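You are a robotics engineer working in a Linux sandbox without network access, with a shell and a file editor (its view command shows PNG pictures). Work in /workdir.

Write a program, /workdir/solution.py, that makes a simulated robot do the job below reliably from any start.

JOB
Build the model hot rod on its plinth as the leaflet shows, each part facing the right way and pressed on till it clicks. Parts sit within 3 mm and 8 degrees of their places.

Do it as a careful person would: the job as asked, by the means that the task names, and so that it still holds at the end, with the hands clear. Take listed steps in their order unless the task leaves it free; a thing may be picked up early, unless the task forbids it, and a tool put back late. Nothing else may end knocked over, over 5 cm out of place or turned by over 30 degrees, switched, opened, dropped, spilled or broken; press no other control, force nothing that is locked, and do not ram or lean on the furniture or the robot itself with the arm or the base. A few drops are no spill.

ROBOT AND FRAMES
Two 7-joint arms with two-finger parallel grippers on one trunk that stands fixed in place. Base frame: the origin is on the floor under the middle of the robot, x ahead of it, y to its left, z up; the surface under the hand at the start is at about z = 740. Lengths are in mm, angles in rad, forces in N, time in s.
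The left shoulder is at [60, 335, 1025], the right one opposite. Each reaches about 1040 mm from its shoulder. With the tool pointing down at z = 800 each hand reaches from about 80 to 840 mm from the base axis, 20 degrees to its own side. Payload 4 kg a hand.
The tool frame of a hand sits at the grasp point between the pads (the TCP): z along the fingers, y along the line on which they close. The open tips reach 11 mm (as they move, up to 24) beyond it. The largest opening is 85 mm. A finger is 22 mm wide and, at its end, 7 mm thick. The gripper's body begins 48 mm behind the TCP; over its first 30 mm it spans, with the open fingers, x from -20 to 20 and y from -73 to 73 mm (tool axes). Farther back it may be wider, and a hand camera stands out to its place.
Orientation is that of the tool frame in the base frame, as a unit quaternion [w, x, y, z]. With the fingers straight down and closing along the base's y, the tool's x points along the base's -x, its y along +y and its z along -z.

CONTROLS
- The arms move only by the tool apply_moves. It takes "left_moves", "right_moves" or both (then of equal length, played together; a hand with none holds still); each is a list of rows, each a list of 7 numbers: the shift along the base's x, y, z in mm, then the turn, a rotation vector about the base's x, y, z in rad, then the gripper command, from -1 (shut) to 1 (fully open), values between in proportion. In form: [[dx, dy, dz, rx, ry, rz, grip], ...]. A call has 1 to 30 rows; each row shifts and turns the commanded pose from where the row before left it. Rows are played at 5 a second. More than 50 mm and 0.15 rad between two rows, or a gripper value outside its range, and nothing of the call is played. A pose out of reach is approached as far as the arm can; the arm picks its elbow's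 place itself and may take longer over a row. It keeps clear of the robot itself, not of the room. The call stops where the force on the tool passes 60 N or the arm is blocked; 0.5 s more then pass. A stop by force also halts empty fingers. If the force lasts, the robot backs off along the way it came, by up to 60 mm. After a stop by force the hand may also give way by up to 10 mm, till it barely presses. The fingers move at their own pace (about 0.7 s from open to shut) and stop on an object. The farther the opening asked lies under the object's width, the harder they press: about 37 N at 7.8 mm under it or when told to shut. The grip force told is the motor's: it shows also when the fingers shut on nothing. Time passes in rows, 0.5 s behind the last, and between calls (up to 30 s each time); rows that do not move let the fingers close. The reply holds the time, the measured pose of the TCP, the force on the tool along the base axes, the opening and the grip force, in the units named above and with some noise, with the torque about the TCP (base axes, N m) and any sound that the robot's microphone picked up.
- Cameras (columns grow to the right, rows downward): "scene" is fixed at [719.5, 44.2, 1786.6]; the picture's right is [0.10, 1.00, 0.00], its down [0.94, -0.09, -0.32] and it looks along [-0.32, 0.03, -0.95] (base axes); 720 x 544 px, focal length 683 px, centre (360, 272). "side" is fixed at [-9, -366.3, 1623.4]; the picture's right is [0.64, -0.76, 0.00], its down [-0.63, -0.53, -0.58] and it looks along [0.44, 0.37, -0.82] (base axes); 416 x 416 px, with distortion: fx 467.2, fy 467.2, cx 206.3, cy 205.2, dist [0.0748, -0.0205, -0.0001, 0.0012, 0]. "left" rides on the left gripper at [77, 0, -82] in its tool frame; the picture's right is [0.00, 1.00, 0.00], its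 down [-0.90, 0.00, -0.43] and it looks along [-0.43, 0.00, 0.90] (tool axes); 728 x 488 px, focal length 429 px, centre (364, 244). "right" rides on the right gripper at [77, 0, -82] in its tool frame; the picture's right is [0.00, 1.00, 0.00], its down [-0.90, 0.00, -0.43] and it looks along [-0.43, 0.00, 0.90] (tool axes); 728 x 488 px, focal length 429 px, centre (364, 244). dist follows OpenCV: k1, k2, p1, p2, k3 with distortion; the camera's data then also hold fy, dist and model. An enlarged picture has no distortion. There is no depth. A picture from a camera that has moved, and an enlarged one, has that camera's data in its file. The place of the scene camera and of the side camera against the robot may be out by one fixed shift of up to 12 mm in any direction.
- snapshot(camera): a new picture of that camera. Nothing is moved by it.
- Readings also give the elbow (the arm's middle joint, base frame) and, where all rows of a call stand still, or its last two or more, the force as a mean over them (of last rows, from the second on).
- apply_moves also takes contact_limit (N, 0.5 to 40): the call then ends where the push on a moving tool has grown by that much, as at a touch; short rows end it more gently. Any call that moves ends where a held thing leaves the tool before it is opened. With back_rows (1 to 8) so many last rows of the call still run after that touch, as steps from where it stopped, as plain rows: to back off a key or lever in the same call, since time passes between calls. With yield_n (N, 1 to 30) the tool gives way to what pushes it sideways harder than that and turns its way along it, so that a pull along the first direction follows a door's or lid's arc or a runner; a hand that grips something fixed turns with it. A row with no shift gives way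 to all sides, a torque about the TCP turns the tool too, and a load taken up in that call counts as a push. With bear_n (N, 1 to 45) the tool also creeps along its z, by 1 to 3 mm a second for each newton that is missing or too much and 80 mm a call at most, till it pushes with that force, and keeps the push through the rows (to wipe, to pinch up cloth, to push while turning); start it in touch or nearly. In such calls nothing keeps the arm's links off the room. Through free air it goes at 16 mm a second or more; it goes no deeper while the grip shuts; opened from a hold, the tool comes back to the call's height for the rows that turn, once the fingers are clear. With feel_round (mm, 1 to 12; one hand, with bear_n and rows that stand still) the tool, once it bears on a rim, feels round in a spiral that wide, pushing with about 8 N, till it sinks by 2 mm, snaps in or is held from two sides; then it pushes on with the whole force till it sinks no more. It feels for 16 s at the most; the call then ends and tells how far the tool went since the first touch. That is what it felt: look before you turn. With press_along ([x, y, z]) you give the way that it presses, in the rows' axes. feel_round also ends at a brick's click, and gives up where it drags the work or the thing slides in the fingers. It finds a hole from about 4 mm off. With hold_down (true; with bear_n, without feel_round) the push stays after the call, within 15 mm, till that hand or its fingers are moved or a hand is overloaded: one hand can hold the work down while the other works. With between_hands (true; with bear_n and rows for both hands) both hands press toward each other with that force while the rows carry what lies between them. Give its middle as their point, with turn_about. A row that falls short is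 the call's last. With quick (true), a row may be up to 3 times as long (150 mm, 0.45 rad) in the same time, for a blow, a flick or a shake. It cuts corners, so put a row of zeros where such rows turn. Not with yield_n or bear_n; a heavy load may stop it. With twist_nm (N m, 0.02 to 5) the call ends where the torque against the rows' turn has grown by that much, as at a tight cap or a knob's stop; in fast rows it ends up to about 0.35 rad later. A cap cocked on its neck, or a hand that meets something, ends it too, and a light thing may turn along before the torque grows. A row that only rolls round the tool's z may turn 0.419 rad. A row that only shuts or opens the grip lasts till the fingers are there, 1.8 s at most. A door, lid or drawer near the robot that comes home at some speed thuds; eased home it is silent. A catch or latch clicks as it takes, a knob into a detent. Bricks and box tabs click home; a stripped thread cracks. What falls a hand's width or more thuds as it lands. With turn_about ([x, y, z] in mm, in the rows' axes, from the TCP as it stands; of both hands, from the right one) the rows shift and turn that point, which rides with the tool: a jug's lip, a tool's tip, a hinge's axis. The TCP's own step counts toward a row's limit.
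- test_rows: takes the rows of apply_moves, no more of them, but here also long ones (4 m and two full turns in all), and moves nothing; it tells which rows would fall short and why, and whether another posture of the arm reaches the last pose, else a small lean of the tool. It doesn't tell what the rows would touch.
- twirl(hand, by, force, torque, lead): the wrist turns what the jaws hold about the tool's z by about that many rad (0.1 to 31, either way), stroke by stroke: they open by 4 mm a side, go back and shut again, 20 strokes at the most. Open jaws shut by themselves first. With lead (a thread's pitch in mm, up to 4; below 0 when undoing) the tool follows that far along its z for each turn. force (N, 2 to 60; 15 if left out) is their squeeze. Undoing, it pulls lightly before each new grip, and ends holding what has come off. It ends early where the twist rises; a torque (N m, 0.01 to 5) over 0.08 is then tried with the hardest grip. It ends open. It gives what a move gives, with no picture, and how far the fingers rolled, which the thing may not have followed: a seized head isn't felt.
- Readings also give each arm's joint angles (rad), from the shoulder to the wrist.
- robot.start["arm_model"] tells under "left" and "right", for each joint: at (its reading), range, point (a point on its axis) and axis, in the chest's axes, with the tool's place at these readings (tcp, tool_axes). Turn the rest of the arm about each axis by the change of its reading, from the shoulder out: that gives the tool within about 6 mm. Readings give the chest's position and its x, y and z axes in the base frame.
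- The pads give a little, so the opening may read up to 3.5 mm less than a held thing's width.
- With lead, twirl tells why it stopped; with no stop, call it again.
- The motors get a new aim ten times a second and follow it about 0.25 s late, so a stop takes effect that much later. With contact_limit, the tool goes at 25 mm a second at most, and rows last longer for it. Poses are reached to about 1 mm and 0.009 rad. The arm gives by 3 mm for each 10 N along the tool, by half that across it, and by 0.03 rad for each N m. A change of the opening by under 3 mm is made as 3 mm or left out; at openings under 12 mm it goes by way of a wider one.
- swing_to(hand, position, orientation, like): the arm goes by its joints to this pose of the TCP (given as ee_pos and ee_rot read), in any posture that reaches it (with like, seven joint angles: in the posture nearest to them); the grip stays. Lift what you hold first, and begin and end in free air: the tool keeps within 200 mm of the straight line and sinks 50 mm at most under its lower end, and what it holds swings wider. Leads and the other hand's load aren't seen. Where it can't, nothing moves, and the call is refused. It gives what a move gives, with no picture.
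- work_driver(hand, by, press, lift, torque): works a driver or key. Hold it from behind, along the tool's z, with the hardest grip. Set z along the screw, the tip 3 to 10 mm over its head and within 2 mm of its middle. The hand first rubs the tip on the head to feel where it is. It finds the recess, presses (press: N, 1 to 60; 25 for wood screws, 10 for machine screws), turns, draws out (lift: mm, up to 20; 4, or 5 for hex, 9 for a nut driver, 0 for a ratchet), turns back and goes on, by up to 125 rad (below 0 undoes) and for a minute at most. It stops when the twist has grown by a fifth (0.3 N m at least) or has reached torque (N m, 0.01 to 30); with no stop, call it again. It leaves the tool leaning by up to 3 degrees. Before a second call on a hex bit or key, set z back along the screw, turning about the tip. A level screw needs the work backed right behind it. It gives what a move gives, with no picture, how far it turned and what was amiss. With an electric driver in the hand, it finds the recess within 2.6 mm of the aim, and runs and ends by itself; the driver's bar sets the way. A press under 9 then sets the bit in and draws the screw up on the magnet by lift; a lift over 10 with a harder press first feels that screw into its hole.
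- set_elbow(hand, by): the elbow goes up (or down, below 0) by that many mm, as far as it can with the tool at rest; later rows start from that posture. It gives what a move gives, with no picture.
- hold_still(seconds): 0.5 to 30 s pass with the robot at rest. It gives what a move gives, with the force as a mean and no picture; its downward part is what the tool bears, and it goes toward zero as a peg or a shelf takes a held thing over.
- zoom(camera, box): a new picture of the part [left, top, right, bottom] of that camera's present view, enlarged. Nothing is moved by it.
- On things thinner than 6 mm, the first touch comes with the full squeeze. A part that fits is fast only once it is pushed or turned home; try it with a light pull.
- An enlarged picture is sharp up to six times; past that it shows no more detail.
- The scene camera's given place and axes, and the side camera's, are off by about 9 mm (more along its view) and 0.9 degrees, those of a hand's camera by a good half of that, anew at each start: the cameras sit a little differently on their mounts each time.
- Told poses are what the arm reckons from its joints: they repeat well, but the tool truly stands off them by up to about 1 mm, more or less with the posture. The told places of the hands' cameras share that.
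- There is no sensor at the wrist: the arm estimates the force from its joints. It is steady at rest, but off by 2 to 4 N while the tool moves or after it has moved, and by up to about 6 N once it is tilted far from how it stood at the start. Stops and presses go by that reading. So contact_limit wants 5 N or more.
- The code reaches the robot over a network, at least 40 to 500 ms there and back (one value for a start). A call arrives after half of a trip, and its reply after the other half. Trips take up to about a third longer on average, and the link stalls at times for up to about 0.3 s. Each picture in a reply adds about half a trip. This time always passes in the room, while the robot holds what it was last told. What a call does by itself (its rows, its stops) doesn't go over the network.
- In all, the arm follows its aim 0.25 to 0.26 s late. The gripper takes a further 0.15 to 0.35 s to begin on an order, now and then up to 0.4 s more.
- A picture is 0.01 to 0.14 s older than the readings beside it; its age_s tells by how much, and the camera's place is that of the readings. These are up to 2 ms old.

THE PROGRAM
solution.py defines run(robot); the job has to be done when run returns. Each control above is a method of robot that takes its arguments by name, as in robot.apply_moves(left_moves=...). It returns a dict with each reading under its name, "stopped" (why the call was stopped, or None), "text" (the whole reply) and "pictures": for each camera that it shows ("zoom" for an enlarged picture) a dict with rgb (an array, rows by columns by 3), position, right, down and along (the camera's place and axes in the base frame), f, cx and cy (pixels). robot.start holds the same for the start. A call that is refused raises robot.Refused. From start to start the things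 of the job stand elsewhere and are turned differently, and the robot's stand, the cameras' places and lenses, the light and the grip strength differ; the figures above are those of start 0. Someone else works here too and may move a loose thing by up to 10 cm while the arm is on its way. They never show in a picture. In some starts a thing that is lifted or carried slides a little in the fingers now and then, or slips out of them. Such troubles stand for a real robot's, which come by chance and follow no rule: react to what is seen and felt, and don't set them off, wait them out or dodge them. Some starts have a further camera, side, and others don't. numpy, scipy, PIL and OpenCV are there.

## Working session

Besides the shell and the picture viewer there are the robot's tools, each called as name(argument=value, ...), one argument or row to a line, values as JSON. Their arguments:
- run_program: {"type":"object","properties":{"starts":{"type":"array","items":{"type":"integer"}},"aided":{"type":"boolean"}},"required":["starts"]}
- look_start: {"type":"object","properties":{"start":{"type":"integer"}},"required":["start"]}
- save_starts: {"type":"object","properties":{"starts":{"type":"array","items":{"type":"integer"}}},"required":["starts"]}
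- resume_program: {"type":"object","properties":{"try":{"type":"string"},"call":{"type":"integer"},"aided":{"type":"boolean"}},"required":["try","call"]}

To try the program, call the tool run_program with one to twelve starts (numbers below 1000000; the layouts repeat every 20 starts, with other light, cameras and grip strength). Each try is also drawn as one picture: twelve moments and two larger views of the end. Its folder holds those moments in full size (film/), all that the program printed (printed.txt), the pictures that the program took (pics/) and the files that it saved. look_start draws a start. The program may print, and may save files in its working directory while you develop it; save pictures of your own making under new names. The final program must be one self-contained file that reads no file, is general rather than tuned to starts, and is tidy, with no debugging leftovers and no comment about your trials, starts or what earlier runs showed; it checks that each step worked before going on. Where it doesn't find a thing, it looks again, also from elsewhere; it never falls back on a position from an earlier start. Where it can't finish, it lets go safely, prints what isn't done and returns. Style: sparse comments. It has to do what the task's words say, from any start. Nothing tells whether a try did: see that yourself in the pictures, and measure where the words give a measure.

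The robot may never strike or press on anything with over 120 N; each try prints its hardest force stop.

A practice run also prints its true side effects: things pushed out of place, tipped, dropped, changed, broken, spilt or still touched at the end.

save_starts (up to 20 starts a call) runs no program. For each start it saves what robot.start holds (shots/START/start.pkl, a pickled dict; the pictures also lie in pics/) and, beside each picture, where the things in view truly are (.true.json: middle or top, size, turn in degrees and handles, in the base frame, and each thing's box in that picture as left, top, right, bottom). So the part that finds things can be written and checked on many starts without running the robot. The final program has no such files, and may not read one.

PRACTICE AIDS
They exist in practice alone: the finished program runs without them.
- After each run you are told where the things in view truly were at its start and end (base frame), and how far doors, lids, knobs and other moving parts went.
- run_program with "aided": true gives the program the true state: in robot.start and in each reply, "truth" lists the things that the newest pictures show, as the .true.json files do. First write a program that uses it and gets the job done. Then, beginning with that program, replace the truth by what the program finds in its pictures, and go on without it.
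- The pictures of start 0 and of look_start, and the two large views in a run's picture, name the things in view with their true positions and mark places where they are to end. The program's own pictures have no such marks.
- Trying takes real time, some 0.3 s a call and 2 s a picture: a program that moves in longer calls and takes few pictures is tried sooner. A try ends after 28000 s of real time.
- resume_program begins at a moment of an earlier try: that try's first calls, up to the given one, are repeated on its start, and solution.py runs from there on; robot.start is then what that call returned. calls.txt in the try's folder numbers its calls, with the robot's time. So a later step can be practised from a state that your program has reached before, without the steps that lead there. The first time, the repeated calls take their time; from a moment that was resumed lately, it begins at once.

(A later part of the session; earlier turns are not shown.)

```bash
cd /workdir; cat src/f_hand.py src/g_layout.py
```

```text
# ---------------------------------------------------------------- the hands

STIFFNESS = 1.9  # N/mm, of an arm that presses on something


class Trouble(Exception):
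    """A step did not go as planned."""


class NoWay(Trouble):
    """An arm cannot get to where it is wanted."""


class Hemmed(NoWay):
    """A part cannot be taken where it lies."""


class Lost(Trouble):
    """A part cannot be found."""


class Unclear(Trouble):
    """A picture does not show how a part is held."""


class Hand:
    """One arm with its gripper and camera."""

    def __init__(self, cell, name):
        self.cell, self.name, self.arm = cell, name, Arm(cell.reading, name)
        self.side = 1 if name == 'left' else -1
        self.correction, self.wood = np.eye(4), None
        self.command, self.refused = 85.0, []
        self.held, self.hold, self.width = None, None, 0.0
        self.seeds = np.random.default_rng(1).uniform(self.arm.lower, self.arm.limits, (400, 7))
        self.seeds[:, 1] = abs(self.seeds[:, 1]) * 0.6
        self.seeds[:, 0] *= 0.4
        self.seeds[:, 2] *= 0.5

    @property
    def other(self):
        return self.cell.hands[HANDS[self.side > 0]]

    @property
    def T(self):
        return reading_pose(self.cell.reading, self.name)

    @property
    def q(self):
        return np.array(self.cell.reading[self.name + '_joint angles'])

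    @property
    def opening(self):
        return float(np.clip(self.cell.reading[self.name + '_grip_width'], 0, 85))

    @property
    def force(self):
        return np.array(self.cell.reading[self.name + '_ft_force'])

    @property
    def is_empty(self):
        return self.opening < max(self.width - 8, 1.5)

    @property
    def load(self):
        return [(self.held.kind.shape, self.T @ self.hold)] if self.held else []

    @property
    def own_spheres(self):
        """Spheres round the hand and its load, in the tool frame."""
        spheres = hand_spheres(self.opening)
        if self.held:
            shape = self.held.kind.shape
            spheres = np.vstack([spheres, np.r_[apply(self.hold, shape.centre), shape.radius]])
        return spheres

    def spheres(self, q):
        """Centres and radii of spheres round the hand, its load and the arm, for each posture."""
        T, joints, _ = self.arm.forward(q)
        local = self.own_spheres
        links = [joints[:, a] + t * (joints[:, b] - joints[:, a])
                 for a, b, n in ((6, 5, 2), (5, 3, 6), (3, 1, 6)) for t in np.arange(n) / n]
        centres = local[:, :3] @ T[:, :3, :3].transpose(0, 2, 1) + T[:, None, :3, 3]
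        radii = np.r_[local[:, 3], 44, 48, 58, [50] * 5, 66, [52] * 5]
        return np.concatenate([centres, np.stack(links, 1)], 1), radii

    def clearance(self, q, low=False, other_q=None):
        """Room to the things and to the other arm; in low postures the hand itself is among the things."""
        centres, radii = self.spheres(q)
        room = self.cell.room(centres, 30 if low else CLUTTER) - radii
        theirs, their_radii = self.other.spheres(self.other.q if other_q is None else other_q)
        apart = np.linalg.norm(centres[:, :, None] - theirs.reshape(-1, 3), axis=3) - np.tile(their_radii, len(theirs))
        barred = [80 * np.linalg.norm(q - posture, axis=1) - 10 for posture in self.refused]
        return np.min([room[:, -12 if low else 0:].min(1), (apart.min(2) - radii).min(1), *barred], 0)

    def strain(self, q):
        """What speaks against a posture: joints near their ends, a straight arm, a low elbow, a flipped wrist, a long way."""
        elbow = self.arm.forward(q)[1][:, 3]
        return (40 * np.maximum(0.45 - self.arm.margin(q), 0) ** 2 + 3 * np.maximum(0.7 - q[:, 3], 0)
                + np.maximum(1330 - elbow[:, 2], 0) / 120 + np.maximum(230 - self.side * elbow[:, 1], 0) / 80
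                + 3 * np.clip(0.25 - q[:, 5], 0, 0.5) + 0.12 * abs(q - self.q).sum(1))

    def postures(self, goals, seeds=8, room=8, low=False, other_q=None):
        """For each tool pose the easiest clear posture and its strain (inf if there is none)."""
        goals = np.reshape(goals, (-1, 4, 4))
        starts = np.vstack([self.q, self.seeds[:seeds - 1]])
        q, reached = self.arm.solve(np.repeat(goals, seeds, 0), np.tile(starts, (len(goals), 1)), 30, ease=0.35)
        cost = np.full(len(q), np.inf)
        k = np.flatnonzero(reached & (self.arm.margin(q) > 0.08))
        if len(k):
            cost[k] = np.where(self.clearance(q[k], low, other_q) > room, self.strain(q[k]), np.inf)
        best = np.arange(len(goals)) * seeds + cost.reshape(-1, seeds).argmin(1)
        return q[best], cost[best]

    def above(self, tools):
        """The tool poses, each raised into free air."""
        local, raised, lifts = self.own_spheres, np.array(tools), np.arange(0, 260, 10)
        centres = local[:, :3] @ raised[:, :3, :3].transpose(0, 2, 1) + raised[:, None, :3, 3]
        free = (self.cell.room(centres + lifts[:, None, None, None] * Z) - local[:, 3]).min(2) > 12
        raised[:, 2, 3] += lifts[np.where(free.any(0), free.argmax(0), -1)]
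        return raised

    def access(self, tools, backs, other_q=None):
        """For tool poses among the things: postures in free air and down there, and their strain."""
        low, strain = self.postures(tools, low=True, other_q=other_q)
        entries = np.array(tools)
        entries[:, :3, 3] += backs
        high, reached = self.arm.solve(self.above(entries), low)
        reached &= (self.arm.margin(high) > 0.08) & (self.clearance(high, other_q=other_q) > 6)
        return high, low, np.where(reached & (abs(high - low).max(1) < 1), strain, np.inf)

    def is_clear(self, a, b, room):
        """Whether the swing between two postures keeps its distance, less so near its ends."""
        q = np.linspace(a, b, int(abs(b - a).max() / 0.05) + 3)
        found = self.clearance(q)
        tool = self.spheres(q)[0][:, :2].mean(1)
        allowed = [found[k] - 3 + 0.15 * np.linalg.norm(tool - tool[k], axis=1) for k in (0, -1)]
        return bool((found >= np.minimum(room, np.minimum(*allowed))).all())

    def detours(self, ends):
        """Postures to pass through: the ends drawn back in several ways, and others at random."""
        ways = np.array([(-30, 0, 70), (-80, 0, 150), (0, 120, 30), (-120, 100, 220), (-60, 260, 120)]) * (1, self.side, 1)
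        goals = np.array([shifted(T, way) for T in self.arm.forward(ends)[0] for way in ways])
        drawn, reached = self.arm.solve(goals, np.repeat(ends, len(ways), 0))
        scatter = np.random.default_rng(0).normal(size=(50, 7)) * np.linspace(0.3, 1, 50)[:, None]
        others = ends.mean(0) + scatter * [0.6, 0.5, 0.6, 0.5, 1, 1, 0.5]
        return np.vstack([drawn[reached], np.clip(others, self.arm.lower + 0.2, self.arm.limits - 0.2)])

    def route(self, goal, room=25):
        """Postures that lead to the goal, the goal last."""
        ends = np.array([self.q, goal])
        if self.is_clear(*ends, room):
            return [goal]
        vias = self.detours(ends)
        stops, clear = np.vstack([ends, vias[self.clearance(vias) > room]]), set()
        lengths = np.linalg.norm((stops[:, None] - stops) * [1, 1, 1, 1, 0.6, 0.6, 0.3], axis=2) + 0.2
        while (after := dijkstra(lengths, indices=1, return_predecessors=True)[1])[0] >= 0:
            path = [0]
            while path[-1] != 1 and ((leg := (path[-1], after[path[-1]])) in clear or self.is_clear(*stops[list(leg)], room)):
                clear.add(leg)
                path.append(leg[1])
            if path[-1] == 1:
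                return stops[path[1:]]
            lengths[leg] = lengths[leg[::-1]] = 0
        raise NoWay(f'no clear way for the {self.name} arm')

    def swing(self, goal, splits=2):
        T = self.arm.forward(goal)[0][0]
        path = self.arm.forward(np.linspace(self.q, goal, 9))[0][:, :3, 3]
        if splits == 0 or np.linalg.norm(path - np.linspace(path[0], path[-1], 9), axis=1).max() < 60:
            x, y, z, w = Rotation.from_matrix(T[:3, :3]).as_quat()
            try:
                stopped = self.cell.call('swing_to', hand=self.name, position=T[:3, 3].tolist(),
                                         orientation=[w, x, y, z], like=goal.tolist())['stopped']
                if stopped:
                    raise Trouble(f'the {self.name} arm was stopped: {stopped}')
                return
            except self.cell.robot.Refused:
                if splits == 0:
                    self.refused.append((self.q + goal) / 2)
                    raise
        self.swing((self.q + goal) / 2, splits - 1)
        self.swing(goal, splits - 1)

    def travel(self, goal):
        """Goes to a posture through free air, by another way where a swing is refused."""
        for _ in range(4):
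            with suppress(self.cell.robot.Refused):
                for stop in self.route(goal):
                    self.swing(stop)
                return
            note('refused', self.refused[-1], goal)
        raise NoWay(f'the {self.name} arm finds no way')

    def rows(self, shift, twist=np.zeros(3), step=30.0, count=1):
        n = int(max(count, np.ceil(np.linalg.norm(shift) / step), np.ceil(np.linalg.norm(twist) / 0.12)))
        return [(np.r_[shift, twist] / n).tolist() + [self.command / 42.5 - 1]] * n

    def play(self, rows, **options):
        while True:
            reply = self.cell.call('apply_moves', **{self.name + '_moves': rows[:30]}, **options)
            rows = rows[30:]
            if reply['stopped'] or not rows:
                return reply

    def move(self, T, step=30.0, **options):
        """Goes to a tool pose in a straight line."""
        now = self.T
        twist = turn_vector(T[:3, :3] @ now[:3, :3].T)
        return self.play(self.rows(T[:3, 3] - now[:3, 3], twist, step), **options)

    def glide(self, T, touch=None):
        """A straight move that has to arrive; with touch it gives up at that much contact."""
        reply = self.move(T, **({'contact_limit': touch} if touch else {}))
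        if reply['stopped'] or gap(self.T, T)[0] > 4:
            raise Trouble(f'the {self.name} hand did not get through: {reply["stopped"] or "out of reach"}')

    def shift(self, by, step=30.0, **options):
        return self.play(self.rows(np.asarray(by, float), step=step), **options)

    def feed(self, goal, way, unloaded, force):
        """Moves along a way toward a pose till the push reaches a force; gives how far short of it the hand stays."""
        if (short := (goal[:3, 3] - self.T[:3, 3]) @ way) > 5:
            self.shift((short + 1) * way, step=1.0, contact_limit=6)
        for _ in range(25):
            short = (goal[:3, 3] - self.T[:3, 3]) @ way
            if short < 1.2 or (unloaded - self.force) @ way > force:
                break
            self.shift(1.8 * way, step=0.9)
        note('fed', short, self.T[:3, 3] - goal[:3, 3], self.force)
        return short

    def withdraw(self):
        """Rises into free air; an empty hand first takes its weight off and backs out along its fingers."""
        if self.force[2] > 15:
            self.shift(self.force[2] / STIFFNESS * Z, step=5.0)
        if not self.held and self.above([self.T])[0, 2, 3] > self.T[2, 3] + 15:
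            self.move(self.T @ pose(-40 * Z), step=10.0)
        self.move(self.above([self.T])[0])

    def set_opening(self, opening):
        self.command = float(np.clip(opening, 0, 85))
        return self.play(self.rows(np.zeros(3), count=3))

    def zoom(self, point, radius, tiles):
        """The view round a point, put together from tiles x tiles enlarged pictures."""
        wide = self.cell.robot.start['pictures'][self.name]
        size = np.array(wide['rgb'].shape[1::-1])
        q = apply(inverse(self.T @ CAMERA @ self.correction), point)
        eighths = np.clip(np.ceil(16 * wide['f'] * radius / q[2] / size[1] / tiles), 1, 8 // tiles)
        tile = (size * eighths / 8).astype(int)
        middle = wide['f'] * q[:2] / q[2] + [wide['cx'], wide['cy']]
        corner = np.clip(middle - tile * tiles / 2, 0, size - tile * tiles).astype(int)
        boxes = [[np.r_[corner + tile * (i, j), corner + tile * (i + 1, j + 1)].tolist() for i in range(tiles)]
                 for j in range(tiles)]
        grid = [[self.cell.robot.zoom(camera=self.name, box=b)['pictures']['zoom'] for b in row] for row in boxes]
        return grid[0][0] if tiles == 1 else dict(grid[0][0], rgb=stitched([[p['rgb'] for p in row] for row in grid]))

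    def look(self, point=None, radius=None, tiles=1, settle=True):
        """A picture from this hand: the whole view, or enlarged round a point."""
        if settle:
            self.cell.call('hold_still', seconds=0.5)
        if point is None:
            picture = self.cell.robot.snapshot(camera=self.name)['pictures'][self.name]
        else:
            picture = self.zoom(point, radius, tiles)
        view = View(picture, self.correction)
        view.hand, view.tool = self, self.T
        view.blockers = [(fingers(round(self.opening)), self.T), (gripper(round(self.other.opening)), self.other.T)]
        return view

    def go_any(self, goals):
        """Travels to the easiest of these tool poses, if there is one."""
        q, cost = self.postures(np.array(goals), seeds=5, room=25)
        for k in np.argsort(cost)[:3]:
            if cost[k] < 9:
                try:
                    self.travel(q[k])
                    return True
                except NoWay:
                    continue
        return False

    def go_view(self, point, direction, distance, rolls=(0, 0.4, -0.4, np.pi), high=0.1):
        """Takes the camera to where it sees the point along the direction, high in its picture."""
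        eye, axes = point - distance * unit(direction), frame(direction, X)
        return self.go_any([pose(eye, axes @ turn(roll * Z) @ turn(-high * X)) @ inverse(CAMERA) for roll in rolls])

    def park(self):
        place = np.array([300, 450 * self.side, 1030])
        if np.linalg.norm(self.T[:3, 3] - place) > 20:
            self.go_any([pose(place, turn(a * Z) @ DOWN) for a in np.arange(8) * np.pi / 4])


# ---------------------------------------------------------------- finding the big things

def table_grid(middle, half, cell):
    spans = [m + np.arange(-h, h + cell, cell) for m, h in zip(middle, half)]
    return np.stack(np.meshgrid(*spans, indexing='ij'), -1)


def on_grid(view, image, grid, z):
    return sample(image, view.project(np.dstack([grid, np.full(grid.shape[:2], z)]))[0])


def level_edges(views, grid, z):
    """Edge directions (at the double angle) on which the pictures agree at this height."""
    total, count = 0, 0
    for view in views:
        image = on_grid(view, view.softened, grid, z).astype(np.float32)
        valid = cv2.erode(on_grid(view, view.free, grid, z), np.ones((5, 5))) > 0
        gx, gy = (cv2.Scharr(image, -1, *d, scale=1 / 32) for d in ((0, 1), (1, 0)))
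        field = np.dstack([(gx * gx - gy * gy).sum(2), 2 * (gx * gy).sum(2)])
        size = np.linalg.norm(field, axis=2) + 1e-6
        weight = saturate(0.4 * np.sqrt(size) / (image.mean(2) + 15)) * valid / size
        total, count = total + field * weight[..., None], count + valid
    return cv2.GaussianBlur(np.float32(total / (count[..., None] + 0.3)), (0, 0), 1.3)


def sweep(views, shape, middle, half, degrees, count, cell=3.0):
    """The likeliest upright poses of a big shape within a patch of the table, by its level edges."""
    k = shape.seen_edges(np.array([-900.0, 0, 3000]))
    k = k[abs(shape.tangents[k, 2]) < 0.1]
    heights = (shape.edge_points[k, 2] / 8).round() * 8
    reach = int(np.linalg.norm(shape.corners[:, :2], axis=1).max() / cell) + 2
    grid = table_grid(middle, np.add(half, reach * cell), cell)
    scores = 0
    for height in np.unique(heights):
        level = k[heights == height]
        if shape.lengths[level].sum() < 0.06 * shape.lengths[k].sum():
            continue
        field, found = level_edges(views, grid, TABLE + shape.edge_points[level, 2].mean()), []
        for yaw in np.radians(degrees):
            R = turn(yaw * Z)
            cells = (shape.edge_points[level] @ R.T / cell).round().astype(int) + reach
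            angle = 2 * np.arctan2(*(shape.tangents[level] @ R.T).T[1::-1])
            kernel = np.zeros((2 * reach + 1, 2 * reach + 1, 2), np.float32)
            weights = -np.c_[np.cos(angle), np.sin(angle)] * shape.lengths[level, None]
            np.add.at(kernel, (cells[:, 0], cells[:, 1]), weights)
            found.append(cv2.matchTemplate(field, kernel, cv2.TM_CCORR))
        scores = scores + np.array(found)
    poses = []
    for _ in range(count):
        a, i, j = np.unravel_index(scores.argmax(), scores.shape)
        poses.append(pose((*grid[i + reach, j + reach], TABLE), turn(np.radians(degrees[a]) * Z)))
        scores[max(a - 3, 0):a + 4, max(i - 8, 0):i + 9, max(j - 8, 0):j + 9] = -np.inf
    return poses


def springs(shifts, turns, R=np.eye(3)):
    """The stiffness for a fit in which a pose is trusted to so many mm and rad, in the axes R."""
    axes = np.kron(np.eye(2), R)
    return axes @ np.diag(10 / np.r_[shifts * np.ones(3), turns * np.ones(3)] ** 2) @ axes.T


ON_TABLE = springs((50, 50, 0.6), (0.002, 0.002, 1))


def best_of(found):
    return max(found, key=lambda pair: pair[0])


def best_fit(views, shape, guesses):
    """The support and the pose of the guess that fits the pictures best."""
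    fitted = [fit(views, shape, T, (8, 3, 1.5), ON_TABLE, starts=8) for T in guesses]
    return best_of((firm(*edge_support(views, shape, T)), T) for T in fitted)


def firm(support, length):
    return support * length / (length + 200)


def rough_fit(view, shape, T):
    """Where a shape is according to a camera that may still be out by a centimetre."""
    T = shifted(T, slide_onto(view, shape, T, 14))
    return fit([view], shape, T, (6, 3, 1.5), springs(6, (0.012, 0.012, 0.05)), starts=12, every=2)


def share_shown(view, shape, T):
    return view.shows(apply(T, shape.edge_points[::10])).mean()


def rough_support(views, shape, T):
    found = [edge_support([view], shape, rough_fit(view, shape, T))
             for view in views if share_shown(view, shape, T) > 0.3]
    return sum(s * length for s, length in found) / (sum(length for _, length in found) + 200)


def carried(arm):
    """The step of a point at the end of this arm, for a step at its root."""
    return np.block([[np.eye(3), np.cross(arm, np.eye(3))], [np.zeros((3, 3)), np.eye(3)]])


def calibrate(views, T):
    """Finds how each hand's camera sits on its mount, and the plinth's pose, from views of the chassis."""
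    hands = list({view.hand.name: view.hand for view in views}.values())
    for rough in (True, False, False):
        pivot, rows = apply(T, CHASSIS.centre), []
        for view in views:
            view.T = view.told @ view.hand.correction
            own = rough_fit(view, CHASSIS, T) if rough else fit([view], CHASSIS, T, (2, 0.8), springs(3, 0.008))
            seen = np.r_[apply(own, CHASSIS.centre) - pivot, turn_vector(own[:3, :3] @ T[:3, :3].T)]
            J = np.hstack([np.eye(6)] + [-carried(pivot - view.eye) @ np.kron(np.eye(2), view.T[:3, :3])
                                         * (hand is view.hand) for hand in hands])
            slip = carried(pivot - view.tool[:3, 3]) * np.repeat([0.5, 0.0012], 3)
            noise = np.linalg.inv(Matches([view], CHASSIS, own, 0.8).information() / 30 + springs(60, 0.2))
            rows.append((J, np.linalg.inv(noise + slip @ slip.T + np.diag([0, 0, 0, 1e-5, 1e-5, 0])), seen))
        prior = np.r_[0, 0, 10, 1e7, 1e7, 0, np.tile(np.repeat([0.05, 1e4], 3), len(hands))]
        away = np.r_[0, 0, TABLE - T[2, 3], np.cross(T[:3, 2], Z), -np.ravel(
            [np.r_[hand.correction[:3, 3], turn_vector(hand.correction[:3, :3])] for hand in hands])]
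        trust = np.ones(len(rows))
        for _ in range(6):
            H = np.diag(prior) + sum(t * J.T @ W @ J for t, (J, W, _) in zip(trust, rows))
            step = np.linalg.solve(H, prior * away + sum(t * J.T @ W @ seen for t, (J, W, seen) in zip(trust, rows)))
            trust = [1 / (1 + (seen - J @ step) @ W @ (seen - J @ step) / 12) for J, W, seen in rows]
        T = nudged(T, step[:6], pivot)
        for hand, own in zip(hands, step[6:].reshape(-1, 6)):
            hand.correction = hand.correction @ pose(own[:3], turn(own[3:]))
    return T, [seen - J @ step for J, W, seen in rows]
```

```bash
cd /workdir; cat src/g_search.py src/h_grasps.py
```

```text
# ---------------------------------------------------------------- finding the parts

SIGHTS = sphere_points(240)
BEARINGS = np.arange(8) * np.pi / 8
GROUND = TABLE + np.array([0, BOARD])
STOREYS = [TABLE + np.array(heights) for heights in ((15.6, 27), (38, DECK, 58), (68, 79, 90, 100))]
LYING = springs((50, 50, 1.2), (0.018, 0.018, 5))


def upright_on(ups, count):
    """All turns, count for each, that bring these directions of a part upward."""
    spins = np.array([turn(a * Z) for a in np.arange(count) * 2 * np.pi / count])
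    return (spins[None] @ np.array([frame(up, across(up)).T for up in ups])[:, None]).reshape(-1, 3, 3)


def resting_faces(shape):
    """The part's upward direction in each stable way of lying, and the angle at which it would topple."""
    inner = np.random.default_rng(0).uniform(shape.low, shape.high, (20000, 3))
    weight = inner[shape.distance(inner) < 0].mean(0)
    hull, found = ConvexHull(shape.corners), []
    sides = np.diff(shape.corners[hull.simplices], axis=1)
    for plane in hull.equations[np.argsort(-np.linalg.norm(np.cross(sides[:, 0], sides[:, 1]), axis=1))]:
        if all(plane[:3] @ up > -0.985 for up, _ in found):
            local = (shape.corners - weight) @ frame(plane[:3], across(plane[:3]))
            height = local[:, 2].max()
            margin = -ConvexHull(local[local[:, 2] > height - 0.15, :2], qhull_options='QJ').equations[:, 2].max()
            if margin > 0.3:
                found.append((-plane[:3], np.arctan2(margin, height)))
    return found


def resting(shape, R):
    """The pose of a shape, so turned, that touches the floor under the origin."""
    return pose(-R @ shape.centre * [1, 1, 0] - Z * (shape.corners @ R[2]).min(), R)


def laid_down(kind, T, floors):
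    """The stable pose on one of the floors that is nearest to T."""
    up = max((T[:3, :3] @ up for up, _ in kind.faces), key=lambda up: up[2])
    lying = resting(kind.shape, turn(unit(np.cross(up, Z)) * np.arccos(min(up[2], 1))) @ T[:3, :3])
    x, y, z = apply(T, kind.shape.centre) - apply(lying, kind.shape.centre)
    return shifted(lying, (x, y, min(floors, key=lambda floor: abs(floor - z))))


class Templates:
    """What a shape shows from each of many directions, as a fixed number of edge and surface points."""
    EDGES, SPOTS = 64, 24

    def __init__(self, shape):
        self.shape = shape
        edges, spots, self.weights = [], [], []
        for sight in SIGHTS:
            eye = shape.centre + 400 * sight
            k = shape.seen_edges(eye)
            lengths = np.cumsum(shape.lengths[k] * np.linalg.norm(np.cross(shape.tangents[k], sight), axis=1))
            edges.append(k[np.searchsorted(lengths, (np.arange(self.EDGES) + 0.5) / self.EDGES * lengths[-1])])
            k, areas = shape.seen_spots(eye)
            areas = np.cumsum(areas)
            spots.append(k[np.searchsorted(areas, (np.arange(self.SPOTS) + 0.5) / self.SPOTS * areas[-1])])
            self.weights.append(np.r_[[lengths[-1] / self.EDGES] * self.EDGES,
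                                      [COLOUR_WEIGHT * areas[-1] / self.SPOTS] * self.SPOTS])
        self.points = np.float32(np.hstack([shape.edge_points[edges], shape.spots[spots]]) - shape.centre)
        self.tangents, self.weights = np.float32(shape.tangents[edges]), np.float32(self.weights)
        self.paints, layers = np.unique(shape.spot_paints[spots].astype(str), return_inverse=True)
        self.layers = layers.reshape(len(SIGHTS), -1) + len(BEARINGS)

    def evidence(self, view, uv, pixels, reach):
        """Layers of the picture round uv, in cells: edges by their bearing, then the paints."""
        steps = (np.arange(4 * reach + 2) - 2 * reach - 0.5) * pixels / 2
        at = uv + np.stack(np.meshgrid(steps, steps), -1)
        level = int(np.clip(np.log2(pixels / 1.7), 0, 3))
        field = sample(view.edge_field(level), at / 2 ** level)
        size = np.linalg.norm(field, axis=2, keepdims=True) + 1e-9
        agree = np.maximum(-field @ np.float32([np.cos(2 * BEARINGS), np.sin(2 * BEARINGS)]) / size, 0)
        edges = cv2.dilate(saturate(np.sqrt(size)) * agree ** 2, np.ones((3, 3)))
        edges -= 0.2 + 0.4 * cv2.blur(edges.mean(2), (7, 7))[..., None]
        colours = view.colours(at)
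        layers = np.dstack([edges] + [paint_evidence(colours, paint) for paint in self.paints])
        layers *= sample(view.free, at)[..., None] / 255
        return layers.reshape(2 * reach + 1, 2, 2 * reach + 1, 2, -1).mean((1, 3)).transpose(2, 0, 1)

    def scores(self, view, place, turns, heights, moves, cell):
        """The evidence in one view for each turn of the shape, at each move from the place."""
        uv, depth = view.project(place)
        pixels = cell * view.f / depth
        to_cells = (view.project(place + np.eye(3))[0] - uv) / pixels
        sight = (unit(view.eye - place) @ turns @ SIGHTS.T).argmax(1)
        carry = np.float32(turns.transpose(0, 2, 1) @ to_cells)
        cells = np.rint(self.points[sight] @ carry + np.float32(heights[:, None, None] * to_cells[2])).astype(int)
        along = self.tangents[sight] @ carry
        bearing = np.rint(np.arctan2(along[..., 1], along[..., 0]) / BEARINGS[1]).astype(int) % len(BEARINGS)
        shifts, which = np.unique(np.rint(moves @ to_cells).astype(int), axis=0, return_inverse=True)
        reach = abs(cells).max() + abs(shifts).max()
        width = 2 * reach + 1
        index = (np.hstack([bearing, self.layers[sight]]) * width + cells[..., 1] + reach) * width + cells[..., 0] + reach
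        used = np.zeros((len(BEARINGS) + len(self.paints)) * width ** 2, bool)
        used[index] = True
        table = np.float32(self.evidence(view, uv, pixels, reach)).ravel()[np.flatnonzero(used)[:, None] + shifts @ [1, width]]
        rows = np.arange(len(turns) + 1) * index.shape[1]
        matrix = csr_matrix((self.weights[sight].ravel(), (np.cumsum(used) - 1)[index].ravel(), rows),
                            (len(turns), len(table)))
        return (matrix @ table)[:, which.ravel()]

    def search(self, views, xy, turns, floors, count):
        """The likeliest distinct poses near a spot of the table, each with its score."""
        shape = self.shape
        cell = shape.radius / 11
        corners = shape.outermost - shape.centre
        heights = -(turns[:, 2] @ corners.T).min(1) - 10
        place = np.r_[xy, min(floors) + 10]
        moves = np.array([(i * cell, j * cell, floor - min(floors)) for i in range(-8, 9) for j in range(-8, 9)
                          for floor in floors if i * i + j * j <= 68])
        total = np.zeros((len(turns), len(moves)), np.float32)
        for view in views:
            total += self.scores(view, place, turns, heights, moves, cell) / len(views)
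            keep = np.argsort(-total.max(1))[:max(len(turns) // 4, 400)]
            total, turns, heights = total[keep], turns[keep], heights[keep]
        found = []
        for scores, R, height in zip(total, turns, heights):
            if all(np.trace(T[:3, :3].T @ R) < 1 + 2 * np.cos(0.4) for _, T in found):
                found.append((scores.max(), pose(place + moves[scores.argmax()] + height * Z - R @ shape.centre, R)))
                if len(found) == count:
                    break
        return found


def judge(views, shape, T):
    """How much of the pictures a pose accounts for, and how well it does so (about 0.3 to 1 if right)."""
    (edges, length), (paints, area) = edge_support(views, shape, T), paint_support(views, shape, T)
    score = (edges - 0.2) * length + COLOUR_WEIGHT * paints * area
    return score / len(views), score / (0.5 * length + 0.7 * COLOUR_WEIGHT * area + 40)


def likely_spots(views, kind, middle, half, floors, count):
    """Places in a patch of the table that have the part's paints."""
    grid, shape = table_grid(middle, half, 3.0), kind.shape
    paints, shares = np.unique(shape.spot_paints.astype(str), return_counts=True)
    total = seen = 0
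    for view in views:
        uv = view.project(np.dstack([grid, np.full(grid.shape[:2], np.mean(floors) + 14)]))[0]
        colours, free = view.colours(uv), sample(view.free, uv) / 255
        total = total + free * np.max([np.minimum(3 * share / shares.sum(), 1) * paint_evidence(colours, paint).clip(0)
                                       for paint, share in zip(paints, shares)], 0)
        seen = seen + free
    response = cv2.GaussianBlur(total / (seen + 1), (0, 0), min(shape.radius / 8, 4))
    spots = []
    while len(spots) < count and response.max() > 0.02:
        spots.append(grid[np.unravel_index(response.argmax(), response.shape)])
        response[np.linalg.norm(grid - spots[-1], axis=2) < 0.8 * shape.radius] = 0
    return spots


def sightings(cell, views, kind, spots, floors, guesses=(), count=5):
    """Fitted poses of a part at these spots, the best first, as (score, quality, pose)."""
    rough = []
    for xy in spots:
        seeing = [view for view in views if view.shows(np.r_[xy, max(floors) + 12][None], 15)[0]] or views
        rough += kind.templates.search(seeing, xy, kind.turns, floors, count)
    rough.sort(key=lambda pair: -pair[0])
    fitted = [fit(views, kind.shape, T) for T in [*guesses, *(T for _, T in rough[:count])]]
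    found, tried = [(*judge(views, kind.shape, T), T) for T in fitted], []
    for T in [*guesses, *fitted]:
        lying = laid_down(kind, T, floors)
        if gap(lying, T)[1] < 0.5 and not any(kind.same(lying, other, 1.0, 0.04) for other in tried):
            tried.append(lying)
            T = fit(views, kind.shape, lying, stiffness=LYING)
            score, quality = judge(views, kind.shape, T)
            found.append((1.12 * score, quality, T))
    return sorted((f for f in found if cell.has_room(kind.shape, f[2])), key=lambda f: -f[0])


def search_patch(cell, views, kinds, middle, half, floors):
    """Finds one part for each entry of kinds, as far as they show; gives (kind, pose) pairs."""
    views = [view.behind(cell.standing_over(floors) + cell.loose()) for view in views]
    found, missing = [], sorted(kinds, key=EASIEST_FIRST.index)
    for count, least in ((3, 0.4), (5, 0.3), (8, 0.22)) if min(floors) == TABLE else ((4, 0.4),):
        for kind in list(missing):
            spots = likely_spots(views, kind, middle, half, floors, count)
            for _, quality, T in sightings(cell, views, kind, spots, floors)[:1]:
                if quality > least:
                    found.append((kind, T))
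                    missing.remove(kind)
                    views = [view.behind([(kind.shape, T)]) for view in views]
    return found


# ---------------------------------------------------------------- ways to hold a part

HALF_ROLL = pose(R=turn(np.pi * Z))
STEEPEST, REGRASP, SPARE, ROOMY = 1.26, 4.0, 9, 12.0


def pinches(shape, axis, taper):
    """Sound pinches along an axis, each as (tool pose on the part, width, middle of contact, its spread)."""
    u = across(axis)
    steps = np.arange(-np.ceil(shape.radius), shape.radius) + 0.5
    cells = (steps[:, None, None] * u + steps[:, None] * np.cross(axis, u)).reshape(-1, 3)
    cells += shape.centre - axis * (shape.centre @ axis)
    low, high = shape.spans(cells, axis)
    cells, low, high = (values[low < high] for values in (cells, low, high))
    found, pitch = [], np.sqrt(len(cells)) / 18 + 0.5
    for angle in np.arange(48) * np.pi / 24:
        R = frame(turn(angle * axis) @ u, axis)
        x, _, z = (cells @ R).T
        sides = np.arange(-12, 13) * 1.3 * pitch + (x.min() + x.max()) / 2
        sides, tips = (v.reshape(-1, 1) for v in np.meshgrid(sides, np.arange(z.min() + 5, z.max() + 8, pitch)))

        def faces(margin):
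            under = (abs(x - sides) < 11 + margin) & (z < tips + margin)
            return np.where(under, low, 99).min(1), np.where(under, high, -99).max(1)

        (bottom, top), (outer_bottom, outer_top) = faces(-1.5), faces(1.5)
        contact = (abs(x - sides) < 11) & (z < tips) & (low < bottom[:, None] + 0.6) & (high > top[:, None] - 0.6)
        sound = (outer_top - top < taper) & (bottom - outer_bottom < taper) & (contact.sum(1) > 5)
        sound &= ~((abs(x - sides) < 20) & (z < tips - 40)).any(1) & (top - bottom < 76)
        for k in np.flatnonzero(sound):
            width, level, touched = top[k] - bottom[k], (top[k] + bottom[k]) / 2, cells[contact[k]]
            found.append((pose(R @ (sides[k, 0], level, tips[k, 0] - tip_reach(width)), R), width,
                          touched.mean(0) + level * axis, np.sqrt(touched.var(0).sum())))
    return found


def tilt_of(tools):
    return np.arccos(np.clip(-tools[..., 2, 2], -1, 1))


@lru_cache(None)
def swept_hand(width):
    """The space that the gripper needs to close on a thing of this width, and points on its surface."""
    opening = min(width + SPARE, 85)
    pad = box(11, (width / 2, opening / 2 + 7.5), (tip_reach(opening) - 37.5, tip_reach(width)))
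    solid = Solid([pad, pad * [1, -1, 1]] + gripper(opening).pieces[2:])
    fine, coarse = solid.surface(3.0)[0], solid.surface(9.0)[0]
    return solid, np.vstack([fine[fine[:, 2] > -40], coarse[coarse[:, 2] <= -40], *solid.pieces[:2]])


def tightest(tool, width, things):
    """The least room between the gripper and the things, with a point and its distance that prove it."""
    solid, points = swept_hand(round(width))
    points = apply(tool, points)
    found = (ROOMY, np.zeros(3), ROOMY)
    for shape, T in things:
        local = apply(inverse(T), points)
        near = np.flatnonzero(((local > shape.low - ROOMY) & (local < shape.high + ROOMY)).all(1))
        if not len(near):
            continue
        apart = shape.distance(local[near])
        if shape in (MAT, RACK):
            apart = np.where(apart > 0, 3 * apart + 1.3, apart)
        if apart.min() < found[0]:
            found = (apart.min(), points[near[apart.argmin()]], max(apart.min(), 0))
        if shape not in (MAT, RACK) and apart.min() < found[0] + 4:
            theirs = apply(T, shape.edge_points)
            apart = solid.distance(apply(inverse(tool), theirs))
            if apart.min() < found[0]:
                found = (apart.min(), theirs[apart.argmin()], 0)
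    return found


def floor_cost(tools, width, floor):
    """What speaks against each of these tool poses over a floor of this height."""
    solid = swept_hand(round(width))[0]
    tilt, room = tilt_of(tools), (tools[:, 2, :3] @ solid.outermost.T).min(1) + tools[:, 2, 3] - floor
    return np.where((tilt < STEEPEST) & (room > 0.1), tilt ** 2 + 2 / np.maximum(room, 1), np.inf)


def room_cost(room):
    return np.where(room > 1.2, 5 / np.maximum(room, 1), np.inf)


class Grasps:
    """All pinches on a kind of part, what speaks against each, and how they turn it over on the table."""

    def __init__(self, kind):
        found = [pinch for axis in kind.pinch_axes for pinch in pinches(kind.shape, axis, kind.taper)]
        found += [(G @ HALF_ROLL, *rest) for G, *rest in found]
        self.tools, self.widths, middles, spreads = (np.array(v) for v in zip(*found))
        self.by_width = [(w, np.flatnonzero(self.widths.round() == w)) for w in np.unique(self.widths.round())]
        self.family = np.unique(self.tools[:, :3, :3].round(3) + 0.0, axis=0, return_inverse=True)[1].ravel()
        on_pad = np.einsum('nji,nj->ni', self.tools[:, :3, :3], middles - self.tools[:, :3, 3])
        depths = np.minimum(tip_reach(self.widths) - on_pad[:, 2], 12 - abs(on_pad[:, 0])).clip(1, 12)
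        self.costs = (5 / (np.minimum(spreads, 7) + 0.5) + 9 / depths
                      + 0.03 * np.linalg.norm(middles - kind.shape.centre, axis=1))
        axes = self.tools[:, :3, 1]
        lever = np.linalg.norm(np.cross(middles * [1, 1, 0], axes), axis=1)
        self.push_costs = np.where(abs(axes[:, 2]) < 0.3, np.minimum(20 * lever / spreads ** 2, 16) + 16 / spreads ** 2, np.inf)
        self.push_costs += 4 * kind.round * (self.tools[:, 2, 0] < 0)  # a camera over the car is in the other hand's way
        faces = [face for face in kind.faces if face[1] > 0.11] + [(X, 0)] * kind.round
        self.rests = [resting(kind.shape, frame(up, across(up)).T) for up, _ in faces]
        self.releases = [(k, T, 0.3 / (topple + 0.1)) for k, (T, (_, topple)) in enumerate(zip(self.rests, faces))]
        for k, (up, topple) in enumerate(faces):
            self.releases += [(k, resting(kind.shape, self.rests[k][:3, :3] @ turn(lean * axis)), 0.3 / topple + 2)
                              for axis in kind.pinch_axes if abs(axis @ up) < 0.25 and topple > 0.25
                              for lean in min(0.26, 0.55 * topple) * np.array([1, -1])]
        self.taking = np.array([self.floor_costs(T, 0) for T in self.rests]) + self.costs
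        self.leaving = np.array([self.floor_costs(T, 0) + cost + REGRASP for _, T, cost in self.releases])

    def floor_costs(self, T, floor):
        costs = np.empty(len(self.tools))
        for width, k in self.by_width:
            costs[k] = floor_cost(T @ self.tools[k], width, floor)
        return costs

    def mount_costs(self, T):
        tilt = tilt_of(T @ self.tools)
        return np.where(tilt < 0.9, 25 * tilt ** 2 + self.push_costs, np.inf)


class Rooms:
    """Upper bounds on the room that each grasp has at one pose of the part, made exact on demand."""

    def __init__(self, grasps, T, things, wanted):
        self.grasps, self.tools, self.things = grasps, T @ grasps.tools, things
        self.bounds = np.where(wanted, ROOMY, 0)
        self.exact = ~wanted

    def settle(self, k):
        """Works out grasp k, and what follows for the others; tells whether that was known already."""
        if self.exact[k]:
            return True
        room, point, apart = tightest(self.tools[k], self.grasps.widths[k], self.things)
        for width, j in self.grasps.by_width:
            j = j[(self.bounds[j] > max(apart, 1.2)) & ~self.exact[j]]
            if len(j):
                local = np.einsum('nji,nj->ni', self.tools[j, :3, :3], point - self.tools[j, :3, 3])
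                self.bounds[j] = np.minimum(self.bounds[j], swept_hand(round(width))[0].distance(local).clip(0) + apart)
        self.bounds[k], self.exact[k] = room, True
        return False


class Kind:
    """A kind of part: it is best pressed on over its crown, and twins are the turns that leave it as it is."""

    def __init__(self, name, side, model, pinch_axes, crown, twins=(0,), depth=5.0, taper=0.25):
        self.name, self.side, self.pinch_axes, self.crown, self.depth = name, side, pinch_axes, crown, depth
        self.shape, self.taper = Shape(*model), taper
        self.twins = [pose(R=turn(a * Z)) for a in twins]
        self.round = len(twins) > 2

    @cached_property
    def faces(self):
        return resting_faces(self.shape)

    @cached_property
    def templates(self):
        return Templates(self.shape)

    @cached_property
    def grasps(self):
        return Grasps(self)

    @cached_property
    def turns(self):
        ups = [turn(a * Y) @ Z for a in np.linspace(0, np.pi, 17)] if self.round else sphere_points(250)
        return upright_on(ups, 36)

    def same(self, A, B, distance=3.0, angle=0.3):
        return any(np.less(gap(A @ twin, B, self.shape.centre), (distance, angle)).all() for twin in self.twins)


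SPINS, HALF_TURNS = np.arange(24) * np.pi / 12, (0, np.pi)
NARROW = Kind('narrow wheel', 'left', wheel_model(20.0, 12.0), [Y], (0, 0, 12), SPINS, 8.7)
WIDE = Kind('wide wheel', 'right', wheel_model(24.9, 22.0), [Y], (0, 0, 22), SPINS, 18.5)
ENGINE = Kind('engine block', 'left', engine_model(), [X, Y], (0, 0, 35))
BLOWER = Kind('blower', 'left', blower_model(), [X, Y, Z], (0, 0, 20))
SCOOP = Kind('air scoop', 'left', scoop_model(), [X, Y, Z], (2, 0, 18))
RADIATOR = Kind('radiator', 'left', radiator_model(), [X, Y], (0, 0, 44))
LAMPS = Kind('headlamp bar', 'left', lamps_model(), [X, Y, Z], (0, 0, 12), taper=0.45)
EXHAUST = Kind('exhaust', 'left', exhaust_model(), [X, Y], (0, -5, 31))
BODY = Kind('body', 'right', body_model(), [X, Y], (0, 0, 9))
SEAT = Kind('seat', 'right', seat_model(), [X, Y, Z], (-5, 0, 11))
COLUMN = Kind('steering column', 'right', column_model(), [X, Y], (-3, 0, 42))
WINDSCREEN = Kind('windscreen', 'right', windscreen_model(), [X, Y], (0, 0, 33), HALF_TURNS)
ROLL_BAR = Kind('roll bar', 'right', roll_bar_model(), [X, Y], (0, 0, 64), HALF_TURNS)
TANK = Kind('tank', 'right', tank_model(), [X, Y], (0, 0, 35), HALF_TURNS)
EASIEST_FIRST = [BODY, ENGINE, SCOOP, RADIATOR, TANK, ROLL_BAR, WIDE, NARROW, EXHAUST, SEAT, BLOWER, WINDSCREEN,
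                 LAMPS, COLUMN]

ENGINE_TOP, BLOWER_TOP, FLOOR, DASH = DECK + 30, DECK + 44.7, DECK + 8.5, DECK + 30.4
LEAFLET = [(kind, pose((x, side * y, z), frame(side * Y, side * X)))
           for kind, (x, y, z) in ((NARROW, FRONT_AXLE), (WIDE, REAR_AXLE)) for side in (1, -1)] + [
    (ENGINE, pose((-48, 0, DECK))),
    (EXHAUST, pose((-48, -31, DECK))), (EXHAUST, pose((-48, 31, DECK)) @ HALF_ROLL),
    (BLOWER, pose((-48, 0, ENGINE_TOP))), (SCOOP, pose((-48, 0, BLOWER_TOP))),
    (LAMPS, pose((-104, 0, DECK))), (RADIATOR, pose((-87, 0, DECK))),
    (BODY, pose((26, 0, DECK))),
    (COLUMN, pose((9, -12.5, FLOOR))), (SEAT, pose((40, -12.5, FLOOR))), (SEAT, pose((40, 12.5, FLOOR))),
    (WINDSCREEN, pose((-6, 0, DASH))),
    (TANK, pose((97, 0, DECK))), (ROLL_BAR, pose((73, 0, DECK)))]
```

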